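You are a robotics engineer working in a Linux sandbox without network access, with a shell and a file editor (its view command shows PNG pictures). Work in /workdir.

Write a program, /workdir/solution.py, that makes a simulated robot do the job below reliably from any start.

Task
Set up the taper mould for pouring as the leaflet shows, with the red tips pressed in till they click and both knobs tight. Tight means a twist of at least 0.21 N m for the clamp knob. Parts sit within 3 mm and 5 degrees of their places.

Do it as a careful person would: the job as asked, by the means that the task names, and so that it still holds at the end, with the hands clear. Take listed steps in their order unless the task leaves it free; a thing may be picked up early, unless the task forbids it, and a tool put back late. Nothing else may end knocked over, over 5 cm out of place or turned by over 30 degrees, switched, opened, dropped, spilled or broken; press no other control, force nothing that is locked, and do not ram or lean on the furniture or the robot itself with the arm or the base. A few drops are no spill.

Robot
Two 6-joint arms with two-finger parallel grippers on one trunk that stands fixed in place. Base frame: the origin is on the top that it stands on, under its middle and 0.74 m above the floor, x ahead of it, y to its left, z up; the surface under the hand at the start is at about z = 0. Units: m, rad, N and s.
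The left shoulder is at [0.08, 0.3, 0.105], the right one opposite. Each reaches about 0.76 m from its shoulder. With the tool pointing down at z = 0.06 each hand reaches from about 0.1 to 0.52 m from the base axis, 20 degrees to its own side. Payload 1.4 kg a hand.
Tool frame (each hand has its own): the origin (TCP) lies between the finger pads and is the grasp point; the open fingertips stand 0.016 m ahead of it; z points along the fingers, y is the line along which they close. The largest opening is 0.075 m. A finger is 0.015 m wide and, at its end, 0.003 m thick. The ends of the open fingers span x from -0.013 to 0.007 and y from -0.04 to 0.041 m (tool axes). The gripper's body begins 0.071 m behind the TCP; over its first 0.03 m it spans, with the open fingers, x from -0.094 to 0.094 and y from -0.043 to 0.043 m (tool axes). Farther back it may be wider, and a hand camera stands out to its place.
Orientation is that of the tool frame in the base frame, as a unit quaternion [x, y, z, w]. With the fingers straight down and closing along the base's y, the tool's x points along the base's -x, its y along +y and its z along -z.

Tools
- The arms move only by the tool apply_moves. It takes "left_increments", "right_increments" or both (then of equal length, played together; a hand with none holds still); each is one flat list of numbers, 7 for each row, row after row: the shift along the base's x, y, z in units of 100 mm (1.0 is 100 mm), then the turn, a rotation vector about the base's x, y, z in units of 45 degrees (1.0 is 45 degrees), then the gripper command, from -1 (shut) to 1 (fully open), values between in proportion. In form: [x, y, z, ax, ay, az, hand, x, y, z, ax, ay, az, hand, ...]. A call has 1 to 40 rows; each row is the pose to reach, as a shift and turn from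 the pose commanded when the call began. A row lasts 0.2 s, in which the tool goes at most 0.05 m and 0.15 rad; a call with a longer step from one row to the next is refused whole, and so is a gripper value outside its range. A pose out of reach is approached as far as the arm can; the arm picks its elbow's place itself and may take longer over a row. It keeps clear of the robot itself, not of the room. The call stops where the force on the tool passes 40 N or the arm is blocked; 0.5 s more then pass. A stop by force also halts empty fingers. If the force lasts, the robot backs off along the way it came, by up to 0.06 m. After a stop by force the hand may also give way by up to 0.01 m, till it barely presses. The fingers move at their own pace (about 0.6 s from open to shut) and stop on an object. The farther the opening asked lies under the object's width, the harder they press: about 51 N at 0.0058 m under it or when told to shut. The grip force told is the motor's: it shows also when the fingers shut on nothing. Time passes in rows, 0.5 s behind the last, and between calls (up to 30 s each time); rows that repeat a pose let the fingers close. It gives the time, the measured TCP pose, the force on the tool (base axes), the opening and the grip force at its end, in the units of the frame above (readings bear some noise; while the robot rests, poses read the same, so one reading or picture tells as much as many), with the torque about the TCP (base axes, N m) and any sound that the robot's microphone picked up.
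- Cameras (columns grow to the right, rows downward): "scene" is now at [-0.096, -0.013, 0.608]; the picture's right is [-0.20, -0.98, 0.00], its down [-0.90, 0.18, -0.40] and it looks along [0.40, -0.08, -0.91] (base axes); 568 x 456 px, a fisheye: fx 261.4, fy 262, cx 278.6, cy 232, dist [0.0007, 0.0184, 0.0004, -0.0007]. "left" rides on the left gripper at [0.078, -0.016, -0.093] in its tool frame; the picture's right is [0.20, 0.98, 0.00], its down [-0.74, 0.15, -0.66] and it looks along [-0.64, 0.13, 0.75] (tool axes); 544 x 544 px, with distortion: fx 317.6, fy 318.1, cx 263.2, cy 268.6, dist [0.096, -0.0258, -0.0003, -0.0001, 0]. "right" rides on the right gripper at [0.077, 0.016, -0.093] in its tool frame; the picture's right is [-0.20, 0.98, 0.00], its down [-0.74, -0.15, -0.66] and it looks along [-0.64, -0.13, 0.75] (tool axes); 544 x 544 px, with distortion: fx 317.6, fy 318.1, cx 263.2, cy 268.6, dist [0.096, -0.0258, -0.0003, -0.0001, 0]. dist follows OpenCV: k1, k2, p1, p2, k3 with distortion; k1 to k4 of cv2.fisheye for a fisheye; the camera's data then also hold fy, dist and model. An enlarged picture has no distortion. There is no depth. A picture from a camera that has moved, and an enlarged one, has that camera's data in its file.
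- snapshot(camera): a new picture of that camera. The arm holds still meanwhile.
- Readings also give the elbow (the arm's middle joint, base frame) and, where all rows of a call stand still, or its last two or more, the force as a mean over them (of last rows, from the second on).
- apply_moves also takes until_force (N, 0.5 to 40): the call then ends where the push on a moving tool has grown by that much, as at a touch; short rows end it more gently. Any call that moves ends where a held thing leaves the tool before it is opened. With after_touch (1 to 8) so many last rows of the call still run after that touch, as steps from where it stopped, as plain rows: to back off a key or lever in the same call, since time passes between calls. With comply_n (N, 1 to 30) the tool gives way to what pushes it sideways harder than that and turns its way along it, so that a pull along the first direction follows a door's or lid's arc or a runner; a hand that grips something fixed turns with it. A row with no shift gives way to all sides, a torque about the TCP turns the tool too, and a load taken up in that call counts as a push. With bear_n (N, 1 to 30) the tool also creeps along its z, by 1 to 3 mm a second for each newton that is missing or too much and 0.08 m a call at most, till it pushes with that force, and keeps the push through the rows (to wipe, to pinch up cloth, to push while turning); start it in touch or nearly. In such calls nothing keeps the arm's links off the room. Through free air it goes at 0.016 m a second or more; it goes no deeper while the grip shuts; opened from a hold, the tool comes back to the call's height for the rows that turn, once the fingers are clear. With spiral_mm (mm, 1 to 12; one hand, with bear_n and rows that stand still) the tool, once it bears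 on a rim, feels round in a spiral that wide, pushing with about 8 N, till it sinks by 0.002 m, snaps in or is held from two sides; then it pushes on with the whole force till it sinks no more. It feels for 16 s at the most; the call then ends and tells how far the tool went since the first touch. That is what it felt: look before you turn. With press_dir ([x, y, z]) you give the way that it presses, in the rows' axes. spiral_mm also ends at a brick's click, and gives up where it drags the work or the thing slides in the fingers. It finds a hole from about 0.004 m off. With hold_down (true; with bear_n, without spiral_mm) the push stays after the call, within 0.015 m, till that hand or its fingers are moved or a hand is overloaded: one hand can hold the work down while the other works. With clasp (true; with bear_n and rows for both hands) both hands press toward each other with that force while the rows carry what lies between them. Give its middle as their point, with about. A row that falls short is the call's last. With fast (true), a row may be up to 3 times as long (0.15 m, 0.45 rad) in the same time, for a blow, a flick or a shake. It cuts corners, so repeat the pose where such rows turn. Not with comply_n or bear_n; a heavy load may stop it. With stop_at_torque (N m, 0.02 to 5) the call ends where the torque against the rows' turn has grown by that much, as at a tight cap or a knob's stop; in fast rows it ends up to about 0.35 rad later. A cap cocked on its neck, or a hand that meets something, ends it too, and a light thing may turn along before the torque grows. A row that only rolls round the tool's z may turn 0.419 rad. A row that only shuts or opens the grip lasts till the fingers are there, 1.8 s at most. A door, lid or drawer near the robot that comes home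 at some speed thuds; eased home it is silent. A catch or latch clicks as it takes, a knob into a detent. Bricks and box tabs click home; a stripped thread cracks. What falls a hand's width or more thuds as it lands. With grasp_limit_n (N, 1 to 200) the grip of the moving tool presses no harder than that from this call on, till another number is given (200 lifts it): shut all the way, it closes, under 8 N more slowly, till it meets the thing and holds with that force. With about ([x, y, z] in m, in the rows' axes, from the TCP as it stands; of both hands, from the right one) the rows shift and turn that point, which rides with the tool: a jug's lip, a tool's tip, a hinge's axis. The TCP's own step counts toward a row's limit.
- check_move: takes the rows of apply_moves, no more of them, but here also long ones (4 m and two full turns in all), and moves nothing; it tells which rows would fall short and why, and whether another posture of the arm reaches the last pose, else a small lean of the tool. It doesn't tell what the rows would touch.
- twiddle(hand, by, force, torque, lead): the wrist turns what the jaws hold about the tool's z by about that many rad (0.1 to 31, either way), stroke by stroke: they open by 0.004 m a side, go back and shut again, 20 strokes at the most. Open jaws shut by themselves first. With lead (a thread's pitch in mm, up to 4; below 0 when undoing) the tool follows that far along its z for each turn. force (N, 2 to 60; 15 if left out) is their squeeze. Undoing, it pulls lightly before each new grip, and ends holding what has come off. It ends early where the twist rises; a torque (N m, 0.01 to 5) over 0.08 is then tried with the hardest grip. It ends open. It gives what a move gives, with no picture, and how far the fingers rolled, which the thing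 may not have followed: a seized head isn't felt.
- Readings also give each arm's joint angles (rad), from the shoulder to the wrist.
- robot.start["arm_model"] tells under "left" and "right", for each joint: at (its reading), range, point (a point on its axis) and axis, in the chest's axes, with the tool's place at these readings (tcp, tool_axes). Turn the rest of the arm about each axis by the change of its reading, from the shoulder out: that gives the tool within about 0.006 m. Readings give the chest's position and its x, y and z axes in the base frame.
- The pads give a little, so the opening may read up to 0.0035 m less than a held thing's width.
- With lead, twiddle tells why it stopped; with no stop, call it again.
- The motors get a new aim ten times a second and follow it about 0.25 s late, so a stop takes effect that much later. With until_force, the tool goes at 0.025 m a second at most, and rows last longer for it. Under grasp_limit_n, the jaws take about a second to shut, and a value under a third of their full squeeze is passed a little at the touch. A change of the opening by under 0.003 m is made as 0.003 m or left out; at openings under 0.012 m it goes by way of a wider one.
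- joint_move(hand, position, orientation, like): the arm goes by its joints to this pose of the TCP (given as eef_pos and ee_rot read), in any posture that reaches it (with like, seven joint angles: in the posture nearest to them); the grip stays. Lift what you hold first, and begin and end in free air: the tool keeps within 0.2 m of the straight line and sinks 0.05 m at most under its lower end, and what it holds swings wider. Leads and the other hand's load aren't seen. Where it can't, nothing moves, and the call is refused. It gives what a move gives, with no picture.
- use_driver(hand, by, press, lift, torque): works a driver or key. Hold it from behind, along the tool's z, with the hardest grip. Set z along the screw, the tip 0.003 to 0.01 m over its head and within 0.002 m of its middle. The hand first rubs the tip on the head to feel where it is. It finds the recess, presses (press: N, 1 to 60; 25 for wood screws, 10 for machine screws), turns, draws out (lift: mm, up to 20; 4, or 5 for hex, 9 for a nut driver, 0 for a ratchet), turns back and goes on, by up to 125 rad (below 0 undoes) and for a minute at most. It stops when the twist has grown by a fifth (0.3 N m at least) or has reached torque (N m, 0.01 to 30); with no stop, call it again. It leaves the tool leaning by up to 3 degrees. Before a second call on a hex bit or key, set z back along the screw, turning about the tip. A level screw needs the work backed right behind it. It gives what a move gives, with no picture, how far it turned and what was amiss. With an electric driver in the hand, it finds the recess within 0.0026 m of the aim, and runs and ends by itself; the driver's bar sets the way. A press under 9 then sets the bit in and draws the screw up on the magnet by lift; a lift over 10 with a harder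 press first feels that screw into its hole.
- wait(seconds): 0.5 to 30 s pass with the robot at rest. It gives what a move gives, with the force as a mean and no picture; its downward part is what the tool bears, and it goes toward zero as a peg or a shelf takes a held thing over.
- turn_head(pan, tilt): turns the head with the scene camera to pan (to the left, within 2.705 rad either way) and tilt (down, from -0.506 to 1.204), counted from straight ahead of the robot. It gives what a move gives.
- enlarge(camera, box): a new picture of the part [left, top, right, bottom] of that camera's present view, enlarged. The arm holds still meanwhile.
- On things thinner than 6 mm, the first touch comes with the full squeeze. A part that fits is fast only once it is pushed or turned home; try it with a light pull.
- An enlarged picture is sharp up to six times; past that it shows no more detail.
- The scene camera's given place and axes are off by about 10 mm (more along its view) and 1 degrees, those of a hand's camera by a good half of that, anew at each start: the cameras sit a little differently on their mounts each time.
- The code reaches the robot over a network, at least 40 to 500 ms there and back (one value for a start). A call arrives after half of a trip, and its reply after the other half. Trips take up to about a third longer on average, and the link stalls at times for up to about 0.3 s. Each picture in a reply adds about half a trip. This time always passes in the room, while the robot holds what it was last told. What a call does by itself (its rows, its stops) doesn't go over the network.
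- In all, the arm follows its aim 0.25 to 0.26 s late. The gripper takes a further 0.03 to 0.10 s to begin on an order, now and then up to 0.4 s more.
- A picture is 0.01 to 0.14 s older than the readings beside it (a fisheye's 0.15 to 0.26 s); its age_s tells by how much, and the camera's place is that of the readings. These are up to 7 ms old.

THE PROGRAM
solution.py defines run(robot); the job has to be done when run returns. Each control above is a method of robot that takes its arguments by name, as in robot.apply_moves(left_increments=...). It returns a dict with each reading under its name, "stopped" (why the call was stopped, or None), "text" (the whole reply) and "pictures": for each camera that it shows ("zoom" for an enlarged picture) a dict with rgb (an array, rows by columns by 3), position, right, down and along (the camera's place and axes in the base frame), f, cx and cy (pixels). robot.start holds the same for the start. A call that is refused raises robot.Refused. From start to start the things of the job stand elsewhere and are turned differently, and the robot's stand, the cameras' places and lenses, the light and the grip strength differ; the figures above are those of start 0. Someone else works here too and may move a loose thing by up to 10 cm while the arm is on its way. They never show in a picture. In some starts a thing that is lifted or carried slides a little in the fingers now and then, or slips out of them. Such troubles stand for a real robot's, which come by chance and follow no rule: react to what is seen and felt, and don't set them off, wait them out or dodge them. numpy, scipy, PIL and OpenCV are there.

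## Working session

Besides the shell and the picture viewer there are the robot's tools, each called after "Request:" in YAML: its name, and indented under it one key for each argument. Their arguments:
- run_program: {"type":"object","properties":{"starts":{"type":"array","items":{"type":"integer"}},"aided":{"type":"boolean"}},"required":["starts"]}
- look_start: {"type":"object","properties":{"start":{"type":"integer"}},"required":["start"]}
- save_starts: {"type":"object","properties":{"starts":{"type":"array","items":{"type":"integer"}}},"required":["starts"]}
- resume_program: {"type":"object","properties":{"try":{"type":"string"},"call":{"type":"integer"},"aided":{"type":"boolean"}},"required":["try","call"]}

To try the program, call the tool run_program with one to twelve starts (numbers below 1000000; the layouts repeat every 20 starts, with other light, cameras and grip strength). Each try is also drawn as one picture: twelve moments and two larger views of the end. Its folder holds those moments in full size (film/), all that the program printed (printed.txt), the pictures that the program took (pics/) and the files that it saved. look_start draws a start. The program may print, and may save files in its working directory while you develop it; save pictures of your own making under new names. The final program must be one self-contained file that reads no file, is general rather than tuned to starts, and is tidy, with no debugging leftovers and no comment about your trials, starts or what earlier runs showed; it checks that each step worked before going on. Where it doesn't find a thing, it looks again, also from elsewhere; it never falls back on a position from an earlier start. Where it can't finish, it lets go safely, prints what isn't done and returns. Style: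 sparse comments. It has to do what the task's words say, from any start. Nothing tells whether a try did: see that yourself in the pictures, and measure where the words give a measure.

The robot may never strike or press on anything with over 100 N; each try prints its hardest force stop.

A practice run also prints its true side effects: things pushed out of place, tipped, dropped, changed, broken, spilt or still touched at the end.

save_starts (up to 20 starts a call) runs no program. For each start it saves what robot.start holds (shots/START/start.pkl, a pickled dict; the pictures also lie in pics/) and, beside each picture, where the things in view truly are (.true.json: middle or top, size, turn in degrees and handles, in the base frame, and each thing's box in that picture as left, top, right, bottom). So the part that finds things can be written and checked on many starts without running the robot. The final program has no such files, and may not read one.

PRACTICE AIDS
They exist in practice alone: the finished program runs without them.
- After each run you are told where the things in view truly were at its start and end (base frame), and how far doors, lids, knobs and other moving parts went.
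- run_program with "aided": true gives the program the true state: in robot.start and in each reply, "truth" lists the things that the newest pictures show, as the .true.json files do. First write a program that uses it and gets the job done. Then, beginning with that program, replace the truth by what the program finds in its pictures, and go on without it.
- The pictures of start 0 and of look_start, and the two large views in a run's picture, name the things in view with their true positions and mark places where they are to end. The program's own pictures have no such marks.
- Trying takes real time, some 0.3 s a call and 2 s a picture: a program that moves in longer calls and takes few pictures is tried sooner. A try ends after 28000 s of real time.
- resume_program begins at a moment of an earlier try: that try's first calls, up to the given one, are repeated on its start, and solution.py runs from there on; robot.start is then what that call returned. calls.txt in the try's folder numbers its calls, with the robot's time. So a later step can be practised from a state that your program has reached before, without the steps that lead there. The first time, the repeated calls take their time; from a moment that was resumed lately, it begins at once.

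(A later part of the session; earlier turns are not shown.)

View /workdir/pics/allA.png

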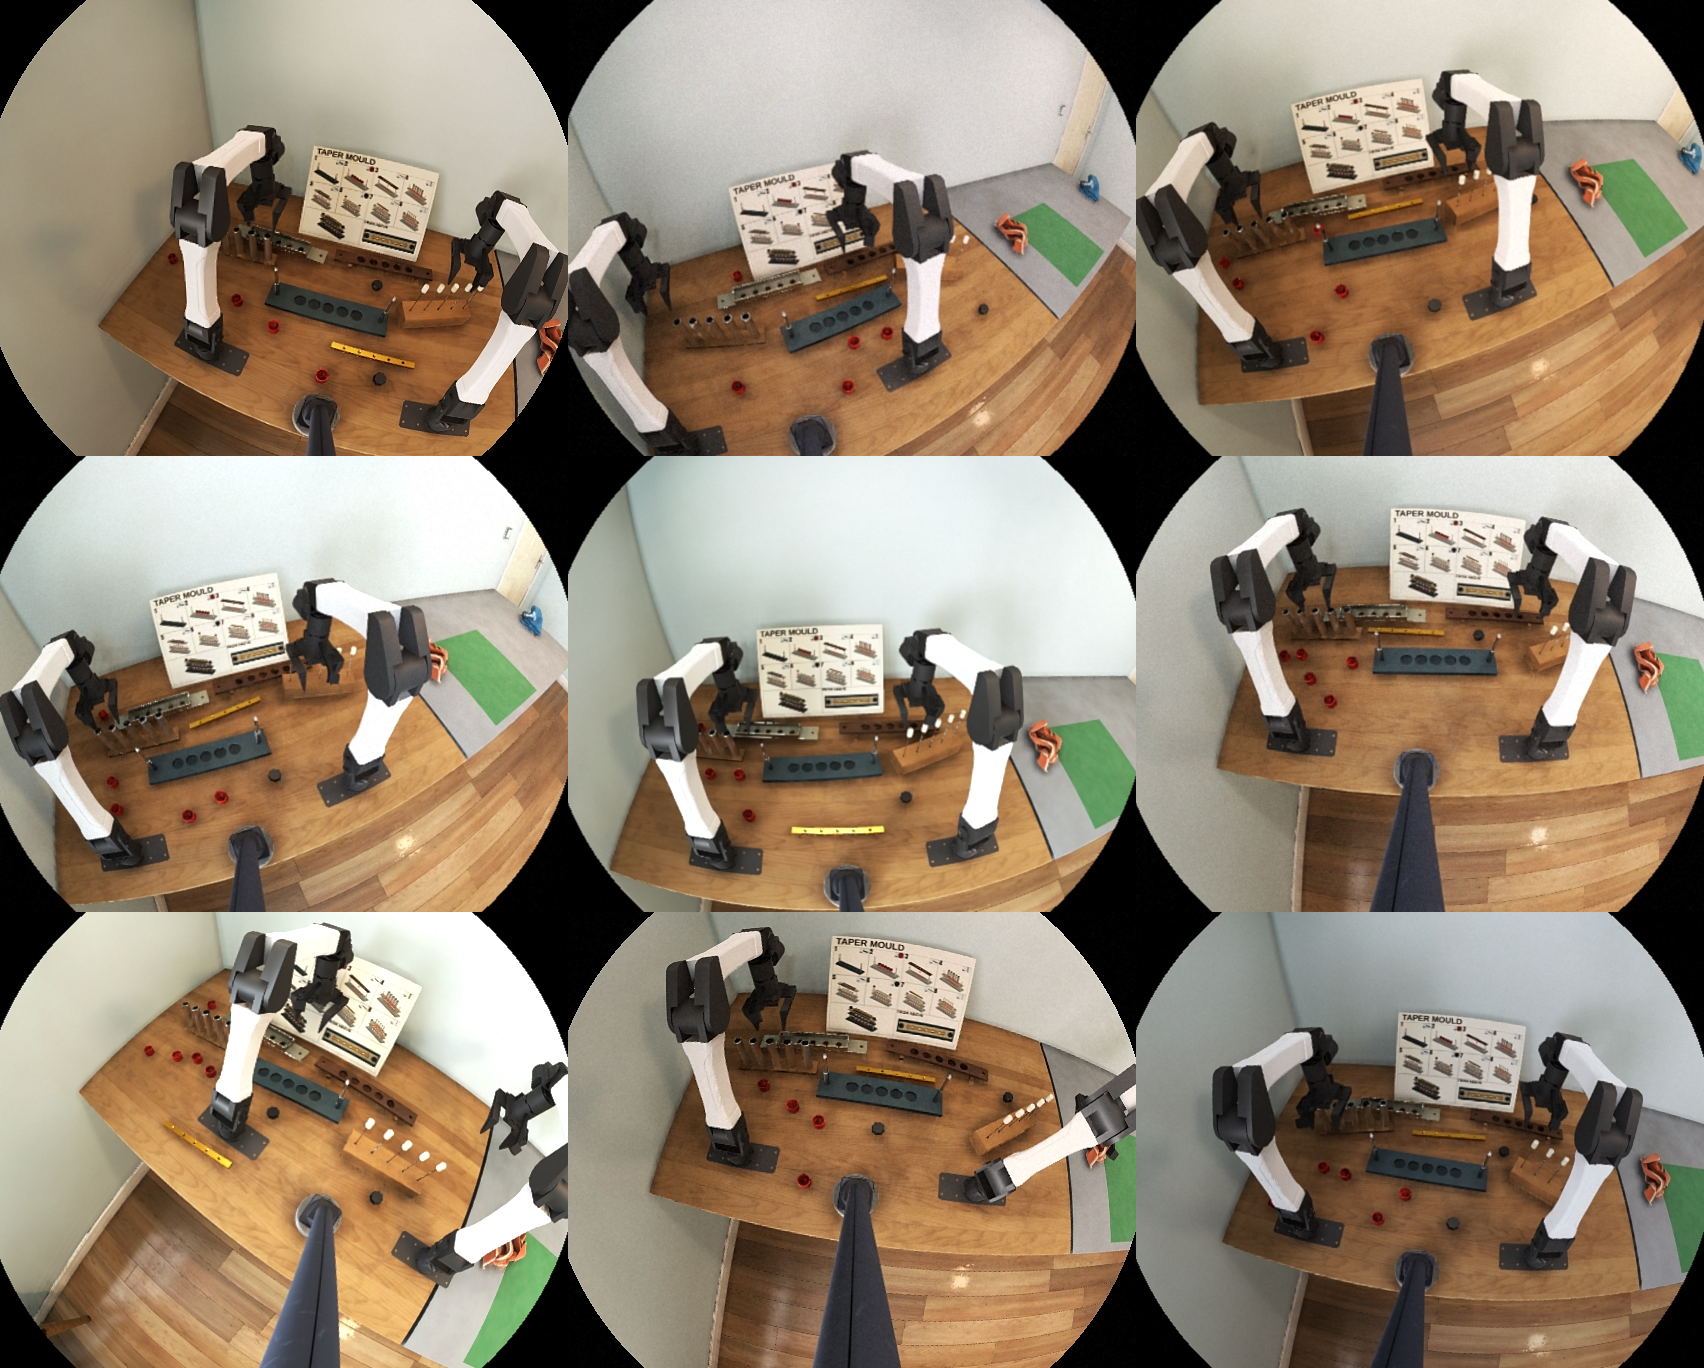

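View /workdir/pics/allB.png

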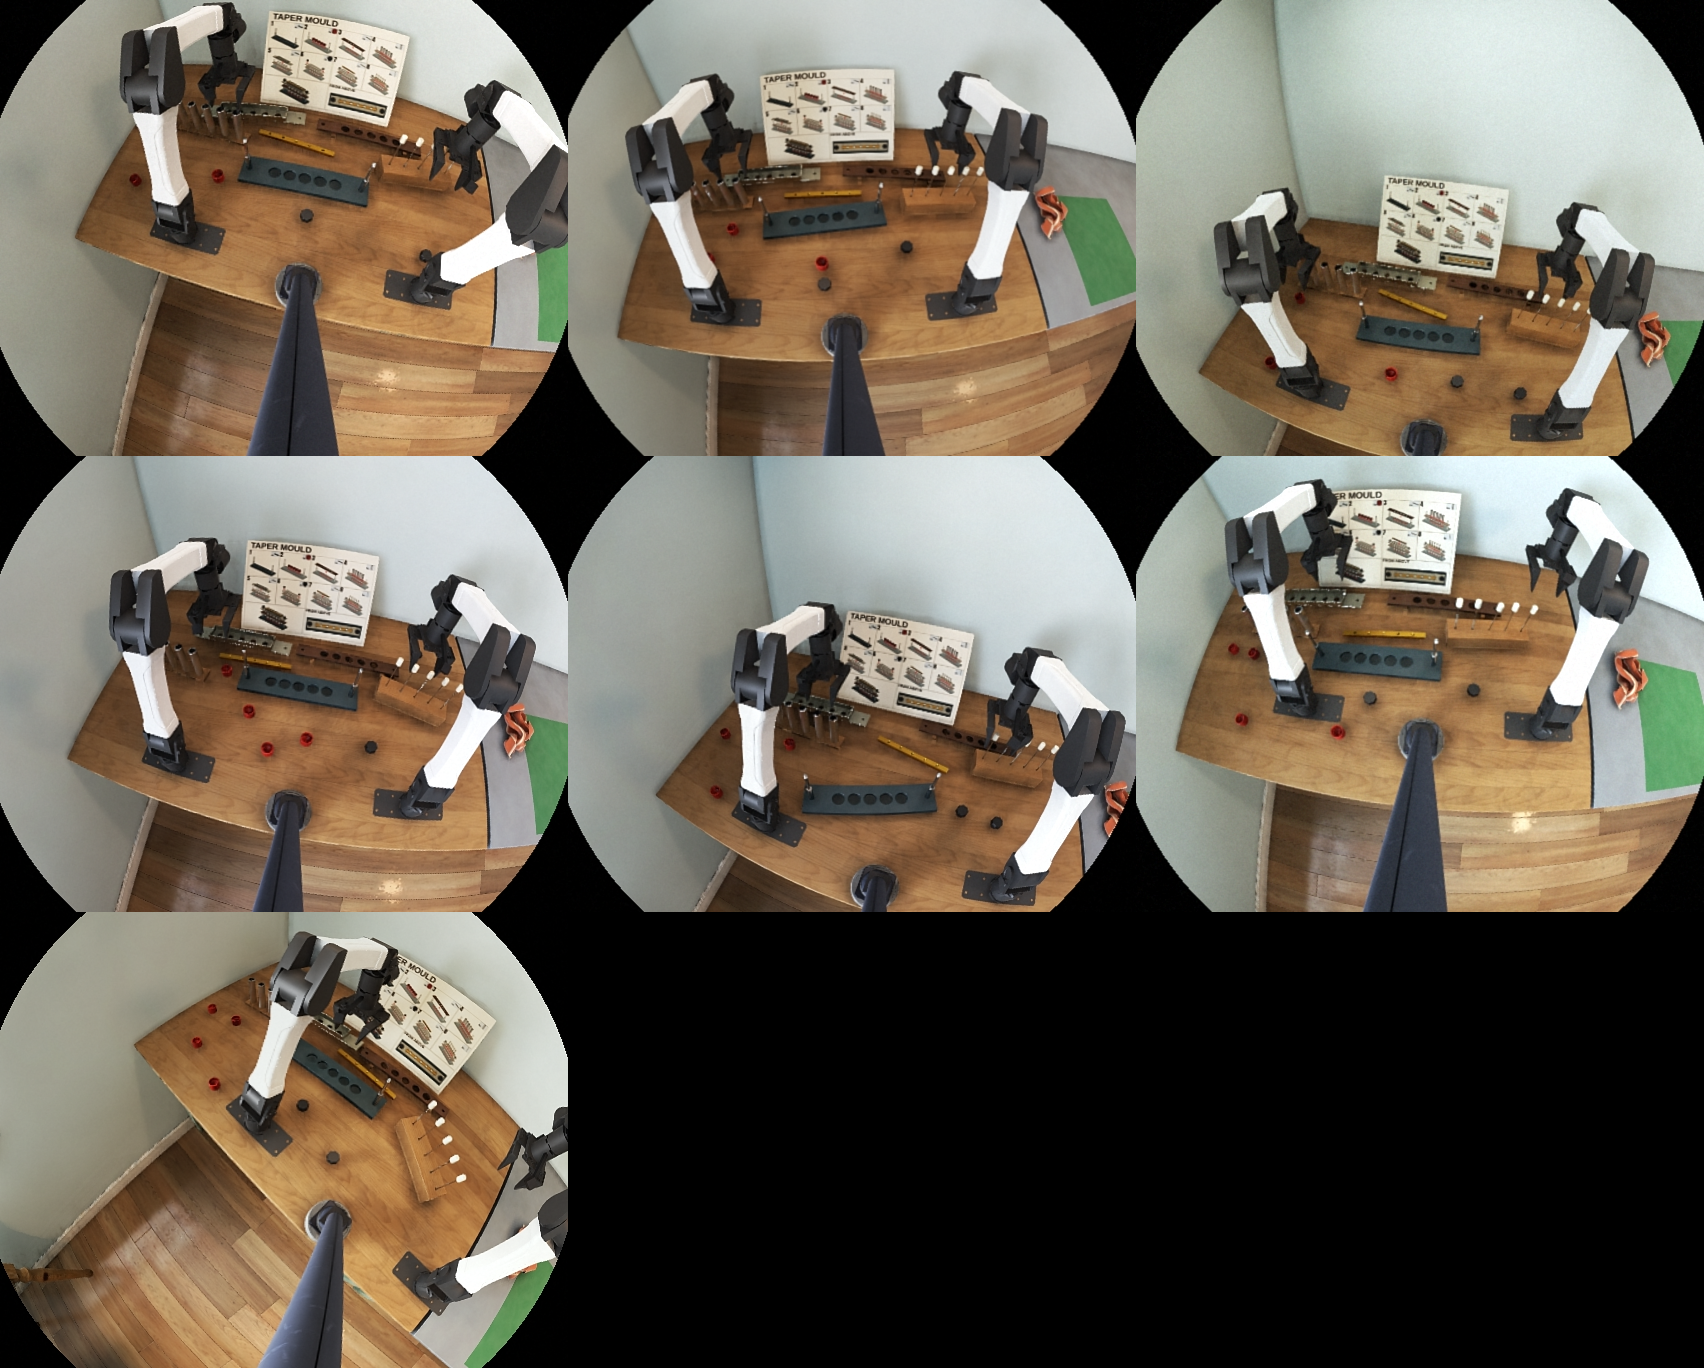

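```bash
cd /workdir; cat > solution.py <<'E'
import numpy as np
from PIL import Image
def run(robot):
    for i,b in enumerate([[190,65,330,165],[255,75,330,135],[250,125,330,165],[190,125,260,165],[190,175,325,245],[120,160,255,220],[270,155,415,220],[190,180,250,240],[240,250,275,295],[120,175,190,215],[330,160,415,220]]):
        r=robot.enlarge(camera='scene',box=b)
    print(r['text'])
    print(r.get('truth'))
E
```

```text
(no output)
```

Request:
run_program:
  starts: [14]
  aided: true

```text
start 14: the program ran to its end; ended at 1 s after 11 calls; force stops 0; side effects: none; picture: runs/003_start14/film.png
truly, at the start (base frame, m): mould base middle [0.318, 0.047, 0.068], turned -84.0 degrees; mould tube middle [0.392, 0.48, 0.06], turned -90.0 degrees; wick pin middle [0.362, -0.198, 0.085], turned -88.0 degrees; mould tube middle [0.392, 0.432, 0.06], turned -90.0 degrees; wick pin middle [0.363, -0.243, 0.085], turned -88.0 degrees; mould tube middle [0.392, 0.384, 0.06], turned -90.0 degrees; wick pin middle [0.364, -0.288, 0.085], turned -88.0 degrees; mould tube middle [0.392, 0.336, 0.06], turned -90.0 degrees; wick pin middle [0.366, -0.332, 0.085], turned -88.0 degrees; mould tube middle [0.391, 0.288, 0.06], turned -90.0 degrees; wick pin middle [0.367, -0.377, 0.085], turned -88.0 degrees; tube brace middle [0.483, -0.175, 0.017], turned -94.0 degrees; pouring trough middle [0.491, 0.226, 0.014], turned -89.0 degrees; wick bridge middle [0.408, 0.052, 0.006], turned -90.0 degrees; mould tip middle [0.293, 0.309, 0.012], turned 172.0 degrees; mould tip middle [0.201, 0.367, 0.012], turned 1.0 degrees
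truly, at the end (base frame, m): mould base middle [0.318, 0.047, 0.068], turned -84.0 degrees; mould tube middle [0.392, 0.48, 0.06], turned -90.0 degrees; wick pin middle [0.362, -0.198, 0.085], turned -88.0 degrees; mould tube middle [0.392, 0.432, 0.06], turned -90.0 degrees; wick pin middle [0.363, -0.243, 0.085], turned -88.0 degrees; mould tube middle [0.392, 0.384, 0.06], turned -90.0 degrees; wick pin middle [0.364, -0.288, 0.085], turned -88.0 degrees; mould tube middle [0.392, 0.336, 0.06], turned -90.0 degrees; wick pin middle [0.366, -0.332, 0.085], turned -88.0 degrees; mould tube middle [0.391, 0.288, 0.06], turned -90.0 degrees; wick pin middle [0.367, -0.377, 0.085], turned -88.0 degrees; tube brace middle [0.483, -0.175, 0.017], turned -94.0 degrees; pouring trough middle [0.491, 0.226, 0.014], turned -89.0 degrees; wick bridge middle [0.408, 0.052, 0.006], turned -90.0 degrees; mould tip middle [0.293, 0.309, 0.012], turned 172.0 degrees; mould tip middle [0.201, 0.367, 0.012], turned 1.0 degrees
5.56 times; it has an f, cx and cy of its own
[{'name': 'mould base', 'centre': [0.318, 0.047, 0.068], 'size': [0.34, 0.08, 0.135], 'yaw': -84.0, 'tilt': 0, 'foot_top_z': [0.0, 0.135]}, {'name': 'mould tube', 'centre': [0.392, 0.48, 0.06], 'size': [0.024, 0.024, 0.1], 'yaw': -90.0, 'tilt': 0, 'foot_top_z': [0.01, 0.11]}, {'name': 'wick pin', 'centre': [0.362, -0.198, 0.085], 'size': [0.014, 0.014, 0.154], 'yaw': -88.0, 'tilt': 1, 'foot_top_z': [0.008, 0.162]}, {'name': 'mould tube', 'centre': [0.392, 0.432, 0.06], 'size': [0.024, 0.024, 0.1], 'yaw': -90.0, 'tilt': 0, 'foot_top_z': [0.01, 0.11]}, {'name': 'wick pin', 'centre': [0.363, -0.243, 0.085], 'size': [0.014, 0.014, 0.154], 'yaw': -88.0, 'tilt': 1, 'foot_top_z': [0.008, 0.162]}, {'name': 'mould tube',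 'centre': [0.392, 0.384, 0.06], 'size': [0.024, 0.024, 0.1], 'yaw': -90.0, 'tilt': 0, 'foot_top_z': [0.01, 0.11]}, {'name': 'wick pin', 'centre': [0.364, -0.288, 0.085], 'size': [0.014, 0.014, 0.154], 'yaw': -88.0, 'tilt': 1, 'foot_top_z': [0.008, 0.162]}, {'name': 'mould tube', 'centre': [0.392, 0.336, 0.06], 'size': [0.024, 0.024, 0.1], 'yaw': -90.0, 'tilt': 0, 'foot_top_z': [0.01, 0.11]}, {'name': 'wick pin', 'centre': [0.366, -0.332, 0.085], 'size': [0.014, 0.014, 0.154], 'yaw': -88.0, 'tilt': 1, 'foot_top_z': [0.008, 0.162]}, {'name': 'mould tube', 'centre': [0.391, 0.288, 0.06], 'size': [0.024, 0.024, 0.1], 'yaw': -90.0, 'tilt': 0, 'foot_top_z': [0.01, 0.11]}, {'name': 'wick pin', 'centre': [0.367, -0.377, 0.085], 'size': [0.014, 0.014, 0.154], 'yaw': -88.0, 'tilt': 1, 'foot_top_z': [0.008, 0.162]}, {'name': 'tube brace', 'centre': [0.483, -0.175, 0.017], 'size': [0.33, 0.044, 0.009], 'yaw': -94.0, 'tilt': 0, 'foot_top_z': [0.012, 0.021]}, {'name': 'pouring trough', 'centre': [0.491, 0.226, 0.014], 'size': [0.33, 0.052, 0.028], 'yaw': -89.0, 'tilt': 0, 'foot_top_z': [0.0, 0.028]}, {'name': 'wick bridge', 'centre': [0.408, 0.052, 0.006], 'size': [0.228, 0.016, 0.012], 'yaw': -90.0, 'tilt': 0, 'foot_top_z': [0.0, 0.012]}, {'name': 'mould tip', 'centre': [0.293, 0.309, 0.012], 'size': [0.031, 0.031, 0.024], 'yaw': 172.0, 'tilt': 0, 'foot_top_z': [0.0, 0.024]}, {'name': 'mould tip', 'centre': [0.201, 0.367, 0.012], 'size': [0.031, 0.031, 0.024], 'yaw': 1.0, 'tilt': 0, 'foot_top_z': [0.0, 0.024]}]
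```

```bash
cd /workdir; cat > mont.py <<'E'
import sys
from PIL import Image, ImageDraw
def mont(files,out,cols=3,size=None,label=True):
    ims=[Image.open(f).convert('RGB') for f in files]
    w=size or max(i.width for i in ims)
    ims=[i.resize((w,int(i.height*w/i.width)),Image.LANCZOS) if size else i for i in ims]
    h=max(i.height for i in ims)
    rows=(len(ims)+cols-1)//cols
    W=Image.new('RGB',(w*cols,h*rows))
    for k,i in enumerate(ims):
        if label: ImageDraw.Draw(i).text((3,3),files[k].split('/')[-1],fill=(0,255,255))
        W.paste(i,((k%cols)*w,(k//cols)*h))
    W.save(out)
if __name__=='__main__':
    mont(sys.argv[4:],sys.argv[1],int(sys.argv[2]),int(sys.argv[3]) or None)
E
python3 mont.py pics/m.png 2 800 runs/003_start14/pics/00[1-4]_zoom.png; python3 mont.py pics/m2.png 3 0 runs/003_start14/pics/00[5-9]_zoom.png runs/003_start14/pics/01*_zoom.png
```

```text
(no output)
```

View /workdir/pics/m.png

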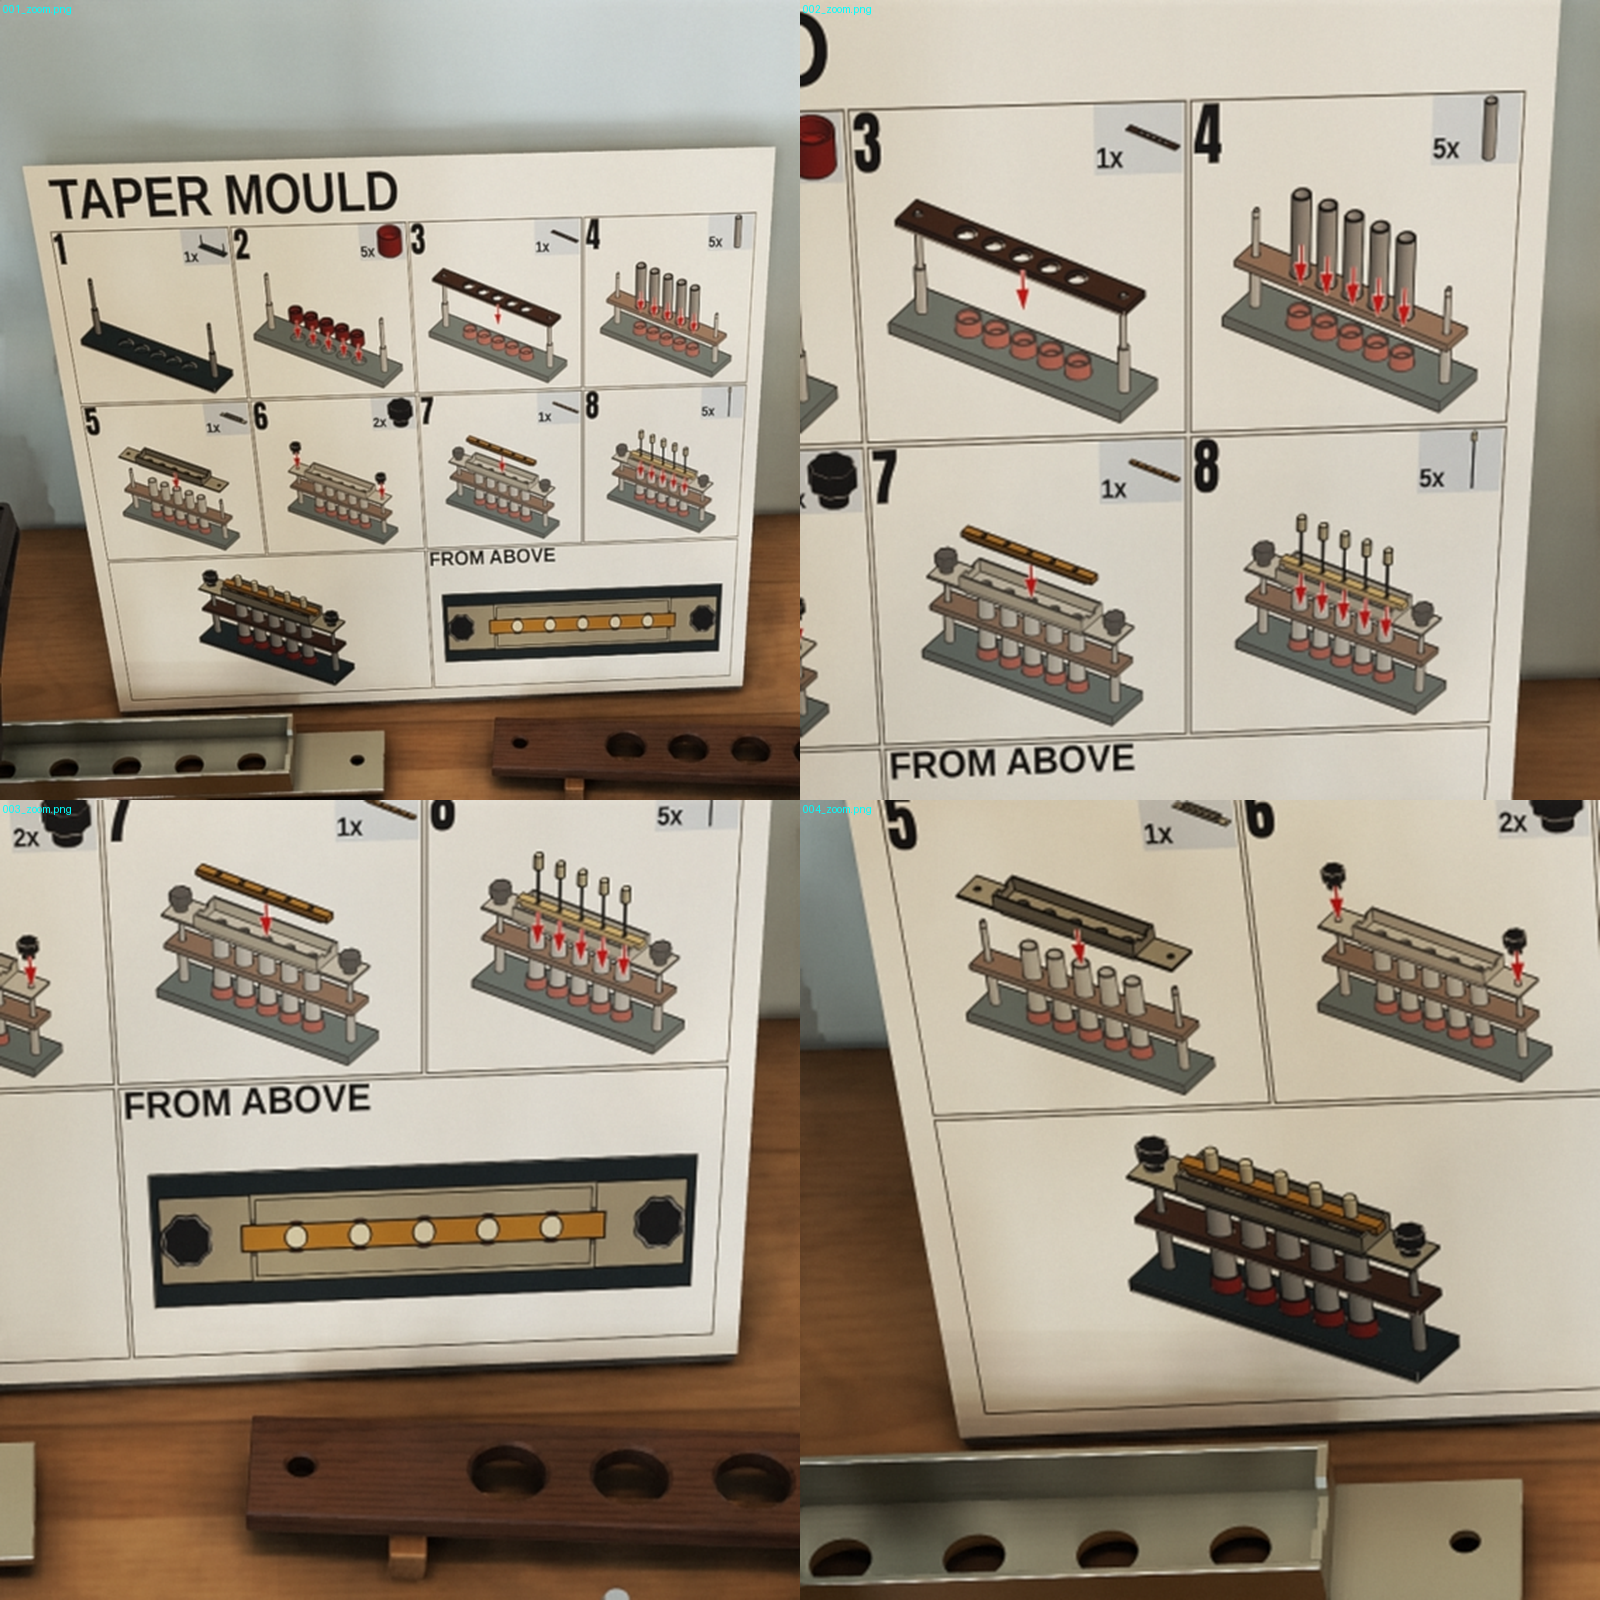

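View /workdir/pics/m2.png

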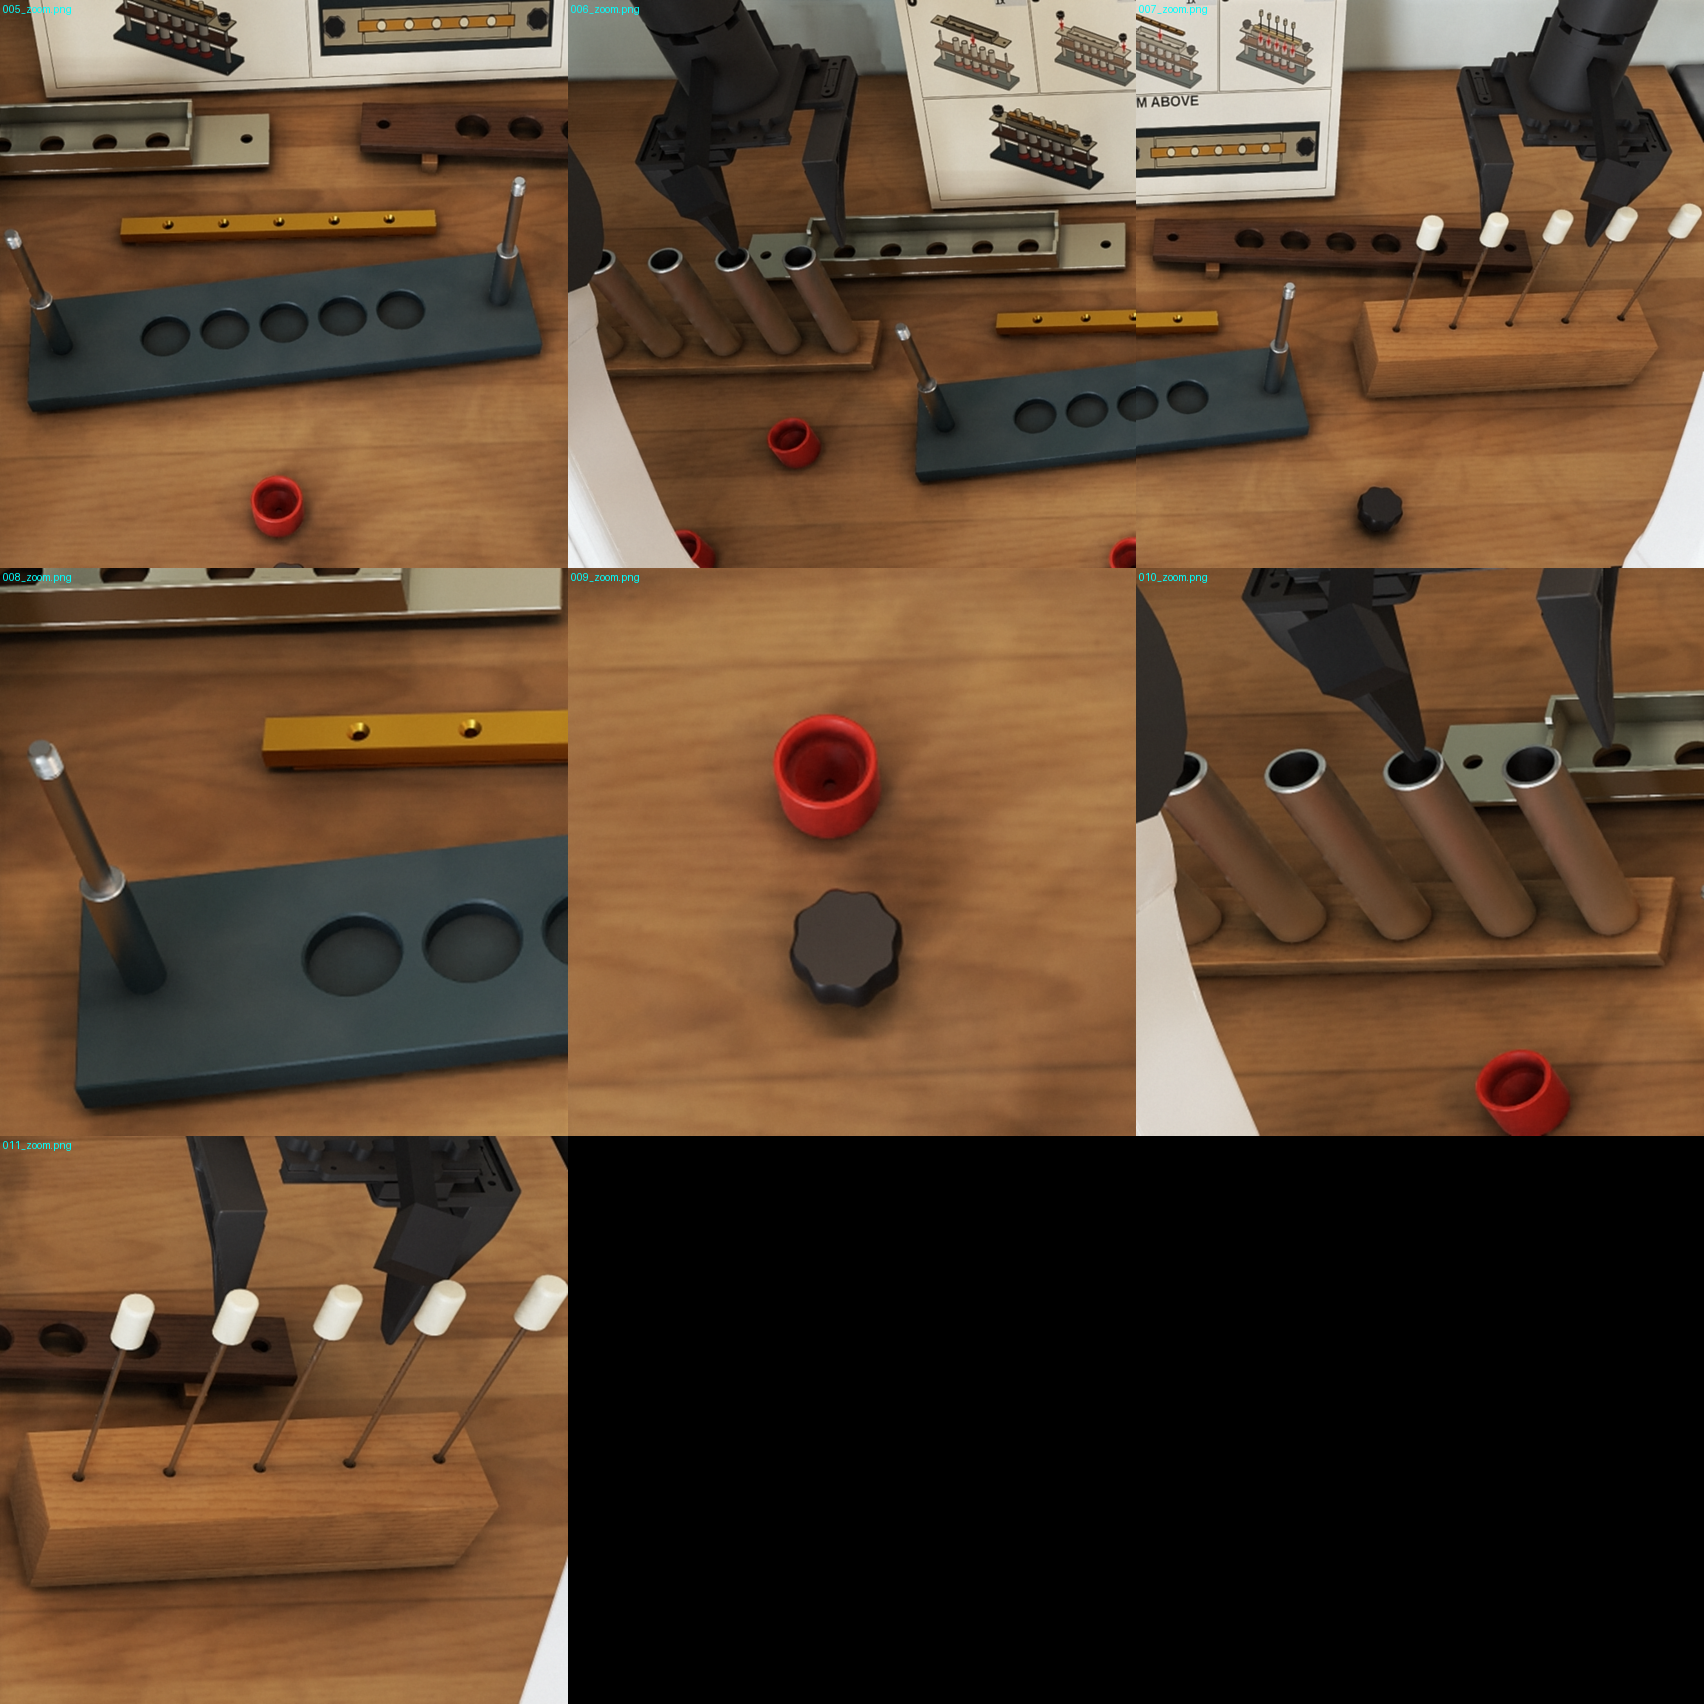

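```bash
cd /workdir; cat > solution.py <<'E'
import numpy as np, time, os, sys
def run(robot):
    print(os.getcwd(), os.listdir('.'), os.cpu_count(), sys.version)
    print(os.path.exists('/workdir/mont.py'))
    t=time.time()
    def mv(d,n=2,g=1,**k):
        rows=[]
        for i in range(n):
            rows+= [x*10*(i+1)/n for x in d]+[0,0,0,g]
        t=time.time()
        r=robot.apply_moves(right_increments=rows,**k)
        print(d,round(time.time()-t,2),r['time'],r['right_eef_pos'],r['right_ee_rot'],r['right_ft_force'],r['right_joint angles'],list(r['pictures'].keys()))
        return r
    r=mv([0,0,0]); print(r['text']); print({k:type(v) for k,v in r.items()})
    print(type(r['pictures']), {k:(type(v), type(v['rgb'])) for k,v in r['pictures'].items()})
    r=mv([0,0,0.04])
    r=mv([0,0,0])
    for d in [0.001]*8+[-0.001]*12: mv([d,0,0],1)
    t=time.time(); r=robot.wait(seconds=5); print(time.time()-t, r['text'])
    t=time.time(); r=robot.snapshot(camera='right'); print(time.time()-t, r['text'])
    t=time.time(); r=robot.check_move(right_increments=[0,0,1.0,0,0,0,1]); print(time.time()-t, r)
E
```

```text
(no output)
```

Request:
run_program:
  starts: [0]

```text
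start 0: the program ran to its end; ended at 24 s after 26 calls; force stops 0; side effects: none; picture: runs/004_start0/film.png
truly, at the start (base frame, m): mould base middle [0.249, -0.202, 0.068], turned -90.0 degrees; mould tube middle [0.33, 0.218, 0.06], turned -93.0 degrees; mould tube middle [0.327, 0.17, 0.06], turned -93.0 degrees; mould tube middle [0.325, 0.123, 0.06], turned -93.0 degrees; wick pin middle [0.261, -0.5, 0.085], turned -87.0 degrees; mould tube middle [0.323, 0.075, 0.06], turned -93.0 degrees; wick pin middle [0.263, -0.545, 0.085], turned -87.0 degrees; mould tube middle [0.32, 0.027, 0.06], turned -93.0 degrees; wick pin middle [0.265, -0.589, 0.085], turned -87.0 degrees; tube brace middle [0.441, -0.369, 0.017], turned -86.0 degrees; pouring trough middle [0.432, 0.024, 0.014], turned -96.0 degrees; wick bridge middle [0.357, -0.219, 0.006], turned -91.0 degrees; mould tip middle [0.309, 0.338, 0.012], turned 142.0 degrees; mould tip middle [0.219, 0.109, 0.012], turned -159.0 degrees; mould tip middle [0.081, 0.119, 0.012], turned -46.0 degrees; mould tip middle [0.141, -0.113, 0.012], turned 107.0 degrees
truly, at the end (base frame, m): mould base middle [0.249, -0.202, 0.068], turned -90.0 degrees; mould tube middle [0.33, 0.218, 0.06], turned -93.0 degrees; mould tube middle [0.327, 0.17, 0.06], turned -93.0 degrees; mould tube middle [0.325, 0.123, 0.06], turned -93.0 degrees; wick pin middle [0.261, -0.5, 0.085], turned -87.0 degrees; mould tube middle [0.323, 0.075, 0.06], turned -93.0 degrees; wick pin middle [0.263, -0.545, 0.085], turned -87.0 degrees; mould tube middle [0.32, 0.027, 0.06], turned -93.0 degrees; wick pin middle [0.265, -0.589, 0.085], turned -87.0 degrees; tube brace middle [0.441, -0.369, 0.017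], turned -86.0 degrees; pouring trough middle [0.432, 0.024, 0.014], turned -96.0 degrees; wick bridge middle [0.357, -0.219, 0.006], turned -91.0 degrees; mould tip middle [0.309, 0.338, 0.012], turned 142.0 degrees; mould tip middle [0.219, 0.109, 0.012], turned -159.0 degrees; mould tip middle [0.081, 0.119, 0.012], turned -46.0 degrees; mould tip middle [0.141, -0.113, 0.012], turned 107.0 degrees
-0.015] [3.0, -0.6, 2.1] [0.009, 0.478, 0.0, 1.164, 1.527, 1.564, 0.01] []
[-0.001, 0, 0] 0.41 13.5 [0.3986, -0.2947, 0.1418] [0.0, 1.0, 0.003, -0.017] [4.1, 0.1, 0.6] [0.01, 0.478, 0.0, 1.169, 1.527, 1.564, 0.01] []
[-0.001, 0, 0] 0.41 14.3 [0.3984, -0.2949, 0.1417] [0.0, 1.0, 0.003, -0.017] [2.3, 0.2, 0.3] [0.01, 0.478, 0.0, 1.169, 1.527, 1.564, 0.01] []
[-0.001, 0, 0] 0.4 15.0 [0.3972, -0.2953, 0.1411] [0.001, 1.0, 0.004, -0.019] [1.1, 0.6, 0.1] [0.009, 0.478, 0.0, 1.175, 1.529, 1.564, 0.01] []
[-0.001, 0, 0] 0.39 15.8 [0.3972, -0.2953, 0.1411] [0.001, 1.0, 0.004, -0.019] [2.1, -0.4, 1.1] [0.009, 0.478, 0.0, 1.175, 1.529, 1.564, 0.01] []
[-0.001, 0, 0] 0.63 16.6 [0.3962, -0.2953, 0.1408] [0.001, 1.0, 0.004, -0.02] [3.3, -0.5, 1.1] [0.009, 0.475, 0.0, 1.178, 1.527, 1.564, 0.01] []
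[-0.001, 0, 0] 0.4 17.3 [0.3949, -0.2952, 0.1407] [0.001, 1.0, 0.004, -0.022] [2.6, 0.2, 0.9] [0.01, 0.471, 0.0, 1.187, 1.527, 1.564, 0.01] []
[-0.001, 0, 0] 0.39 18.1 [0.3923, -0.2955, 0.1406] [0.001, 1.0, 0.004, -0.024] [3.4, 1.0, 0.4] [0.009, 0.464, 0.0, 1.199, 1.527, 1.564, 0.01] []
2.487351894378662 time: 23.6
left_eef_pos: [0.3971, 0.2954, 0.1136]
left_ee_rot: [-0.001, 1.0, -0.004, -0.008]
left_ft_force: [0.3, 0.1, -0.6]
left_mean force: [0.04, 0.02, 0.0]
left_moment: [0.02, 0.04, -0.03]
left_finger_gap: 0.075
left_grip_force: 0.1
left_joint angles: [0.009, 0.442, 0.0, 1.332, 1.384, 1.562, 0.01]
left_elbow: [0.193, 0.299, 0.344]
right_eef_pos: [0.3921, -0.2955, 0.1406]
right_ee_rot: [0.001, 1.0, 0.004, -0.024]
right_ft_force: [1.8, 0.4, 1.0]
right_mean force: [2.75, -0.03, 1.08]
right_moment: [-0.01, 0.02, -0.01]
right_finger_gap: 0.075
right_grip_force: 0.0
right_joint angles: [0.009, 0.463, 0.0, 1.199, 1.527, 1.564, 0.01]
right_elbow: [0.198, -0.2988, 0.3411]
chest position: [-0.0001, 0.0, 0.1049]
chest axes: [[1.0, 0.0, 0.0], [0.0, 1.0, 0.0], [0.0, 0.0, 1.0]]
head pan, tilt: [-0.201, 1.154]
0.6986870765686035 taken
0.09571385383605957 {'stopped': None, 'text': 'right hand would fall short: row 1 (row 1: joint 4 at its end (1 is at the shoulder); short by 0.097 m and 0.0 rad; no clear posture reaches the last pose from here; it does with the tool turned by [0.367, -0.367, -0.017] rad about the base axes)', 'right hand would fall short': 'row 1 (row 1: joint 4 at its end (1 is at the shoulder); short by 0.097 m and 0.0 rad; no clear posture reaches the last pose from here; it does with the tool turned by [0.367, -0.367, -0.017] rad about the base axes)', 'pictures': {}}
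```

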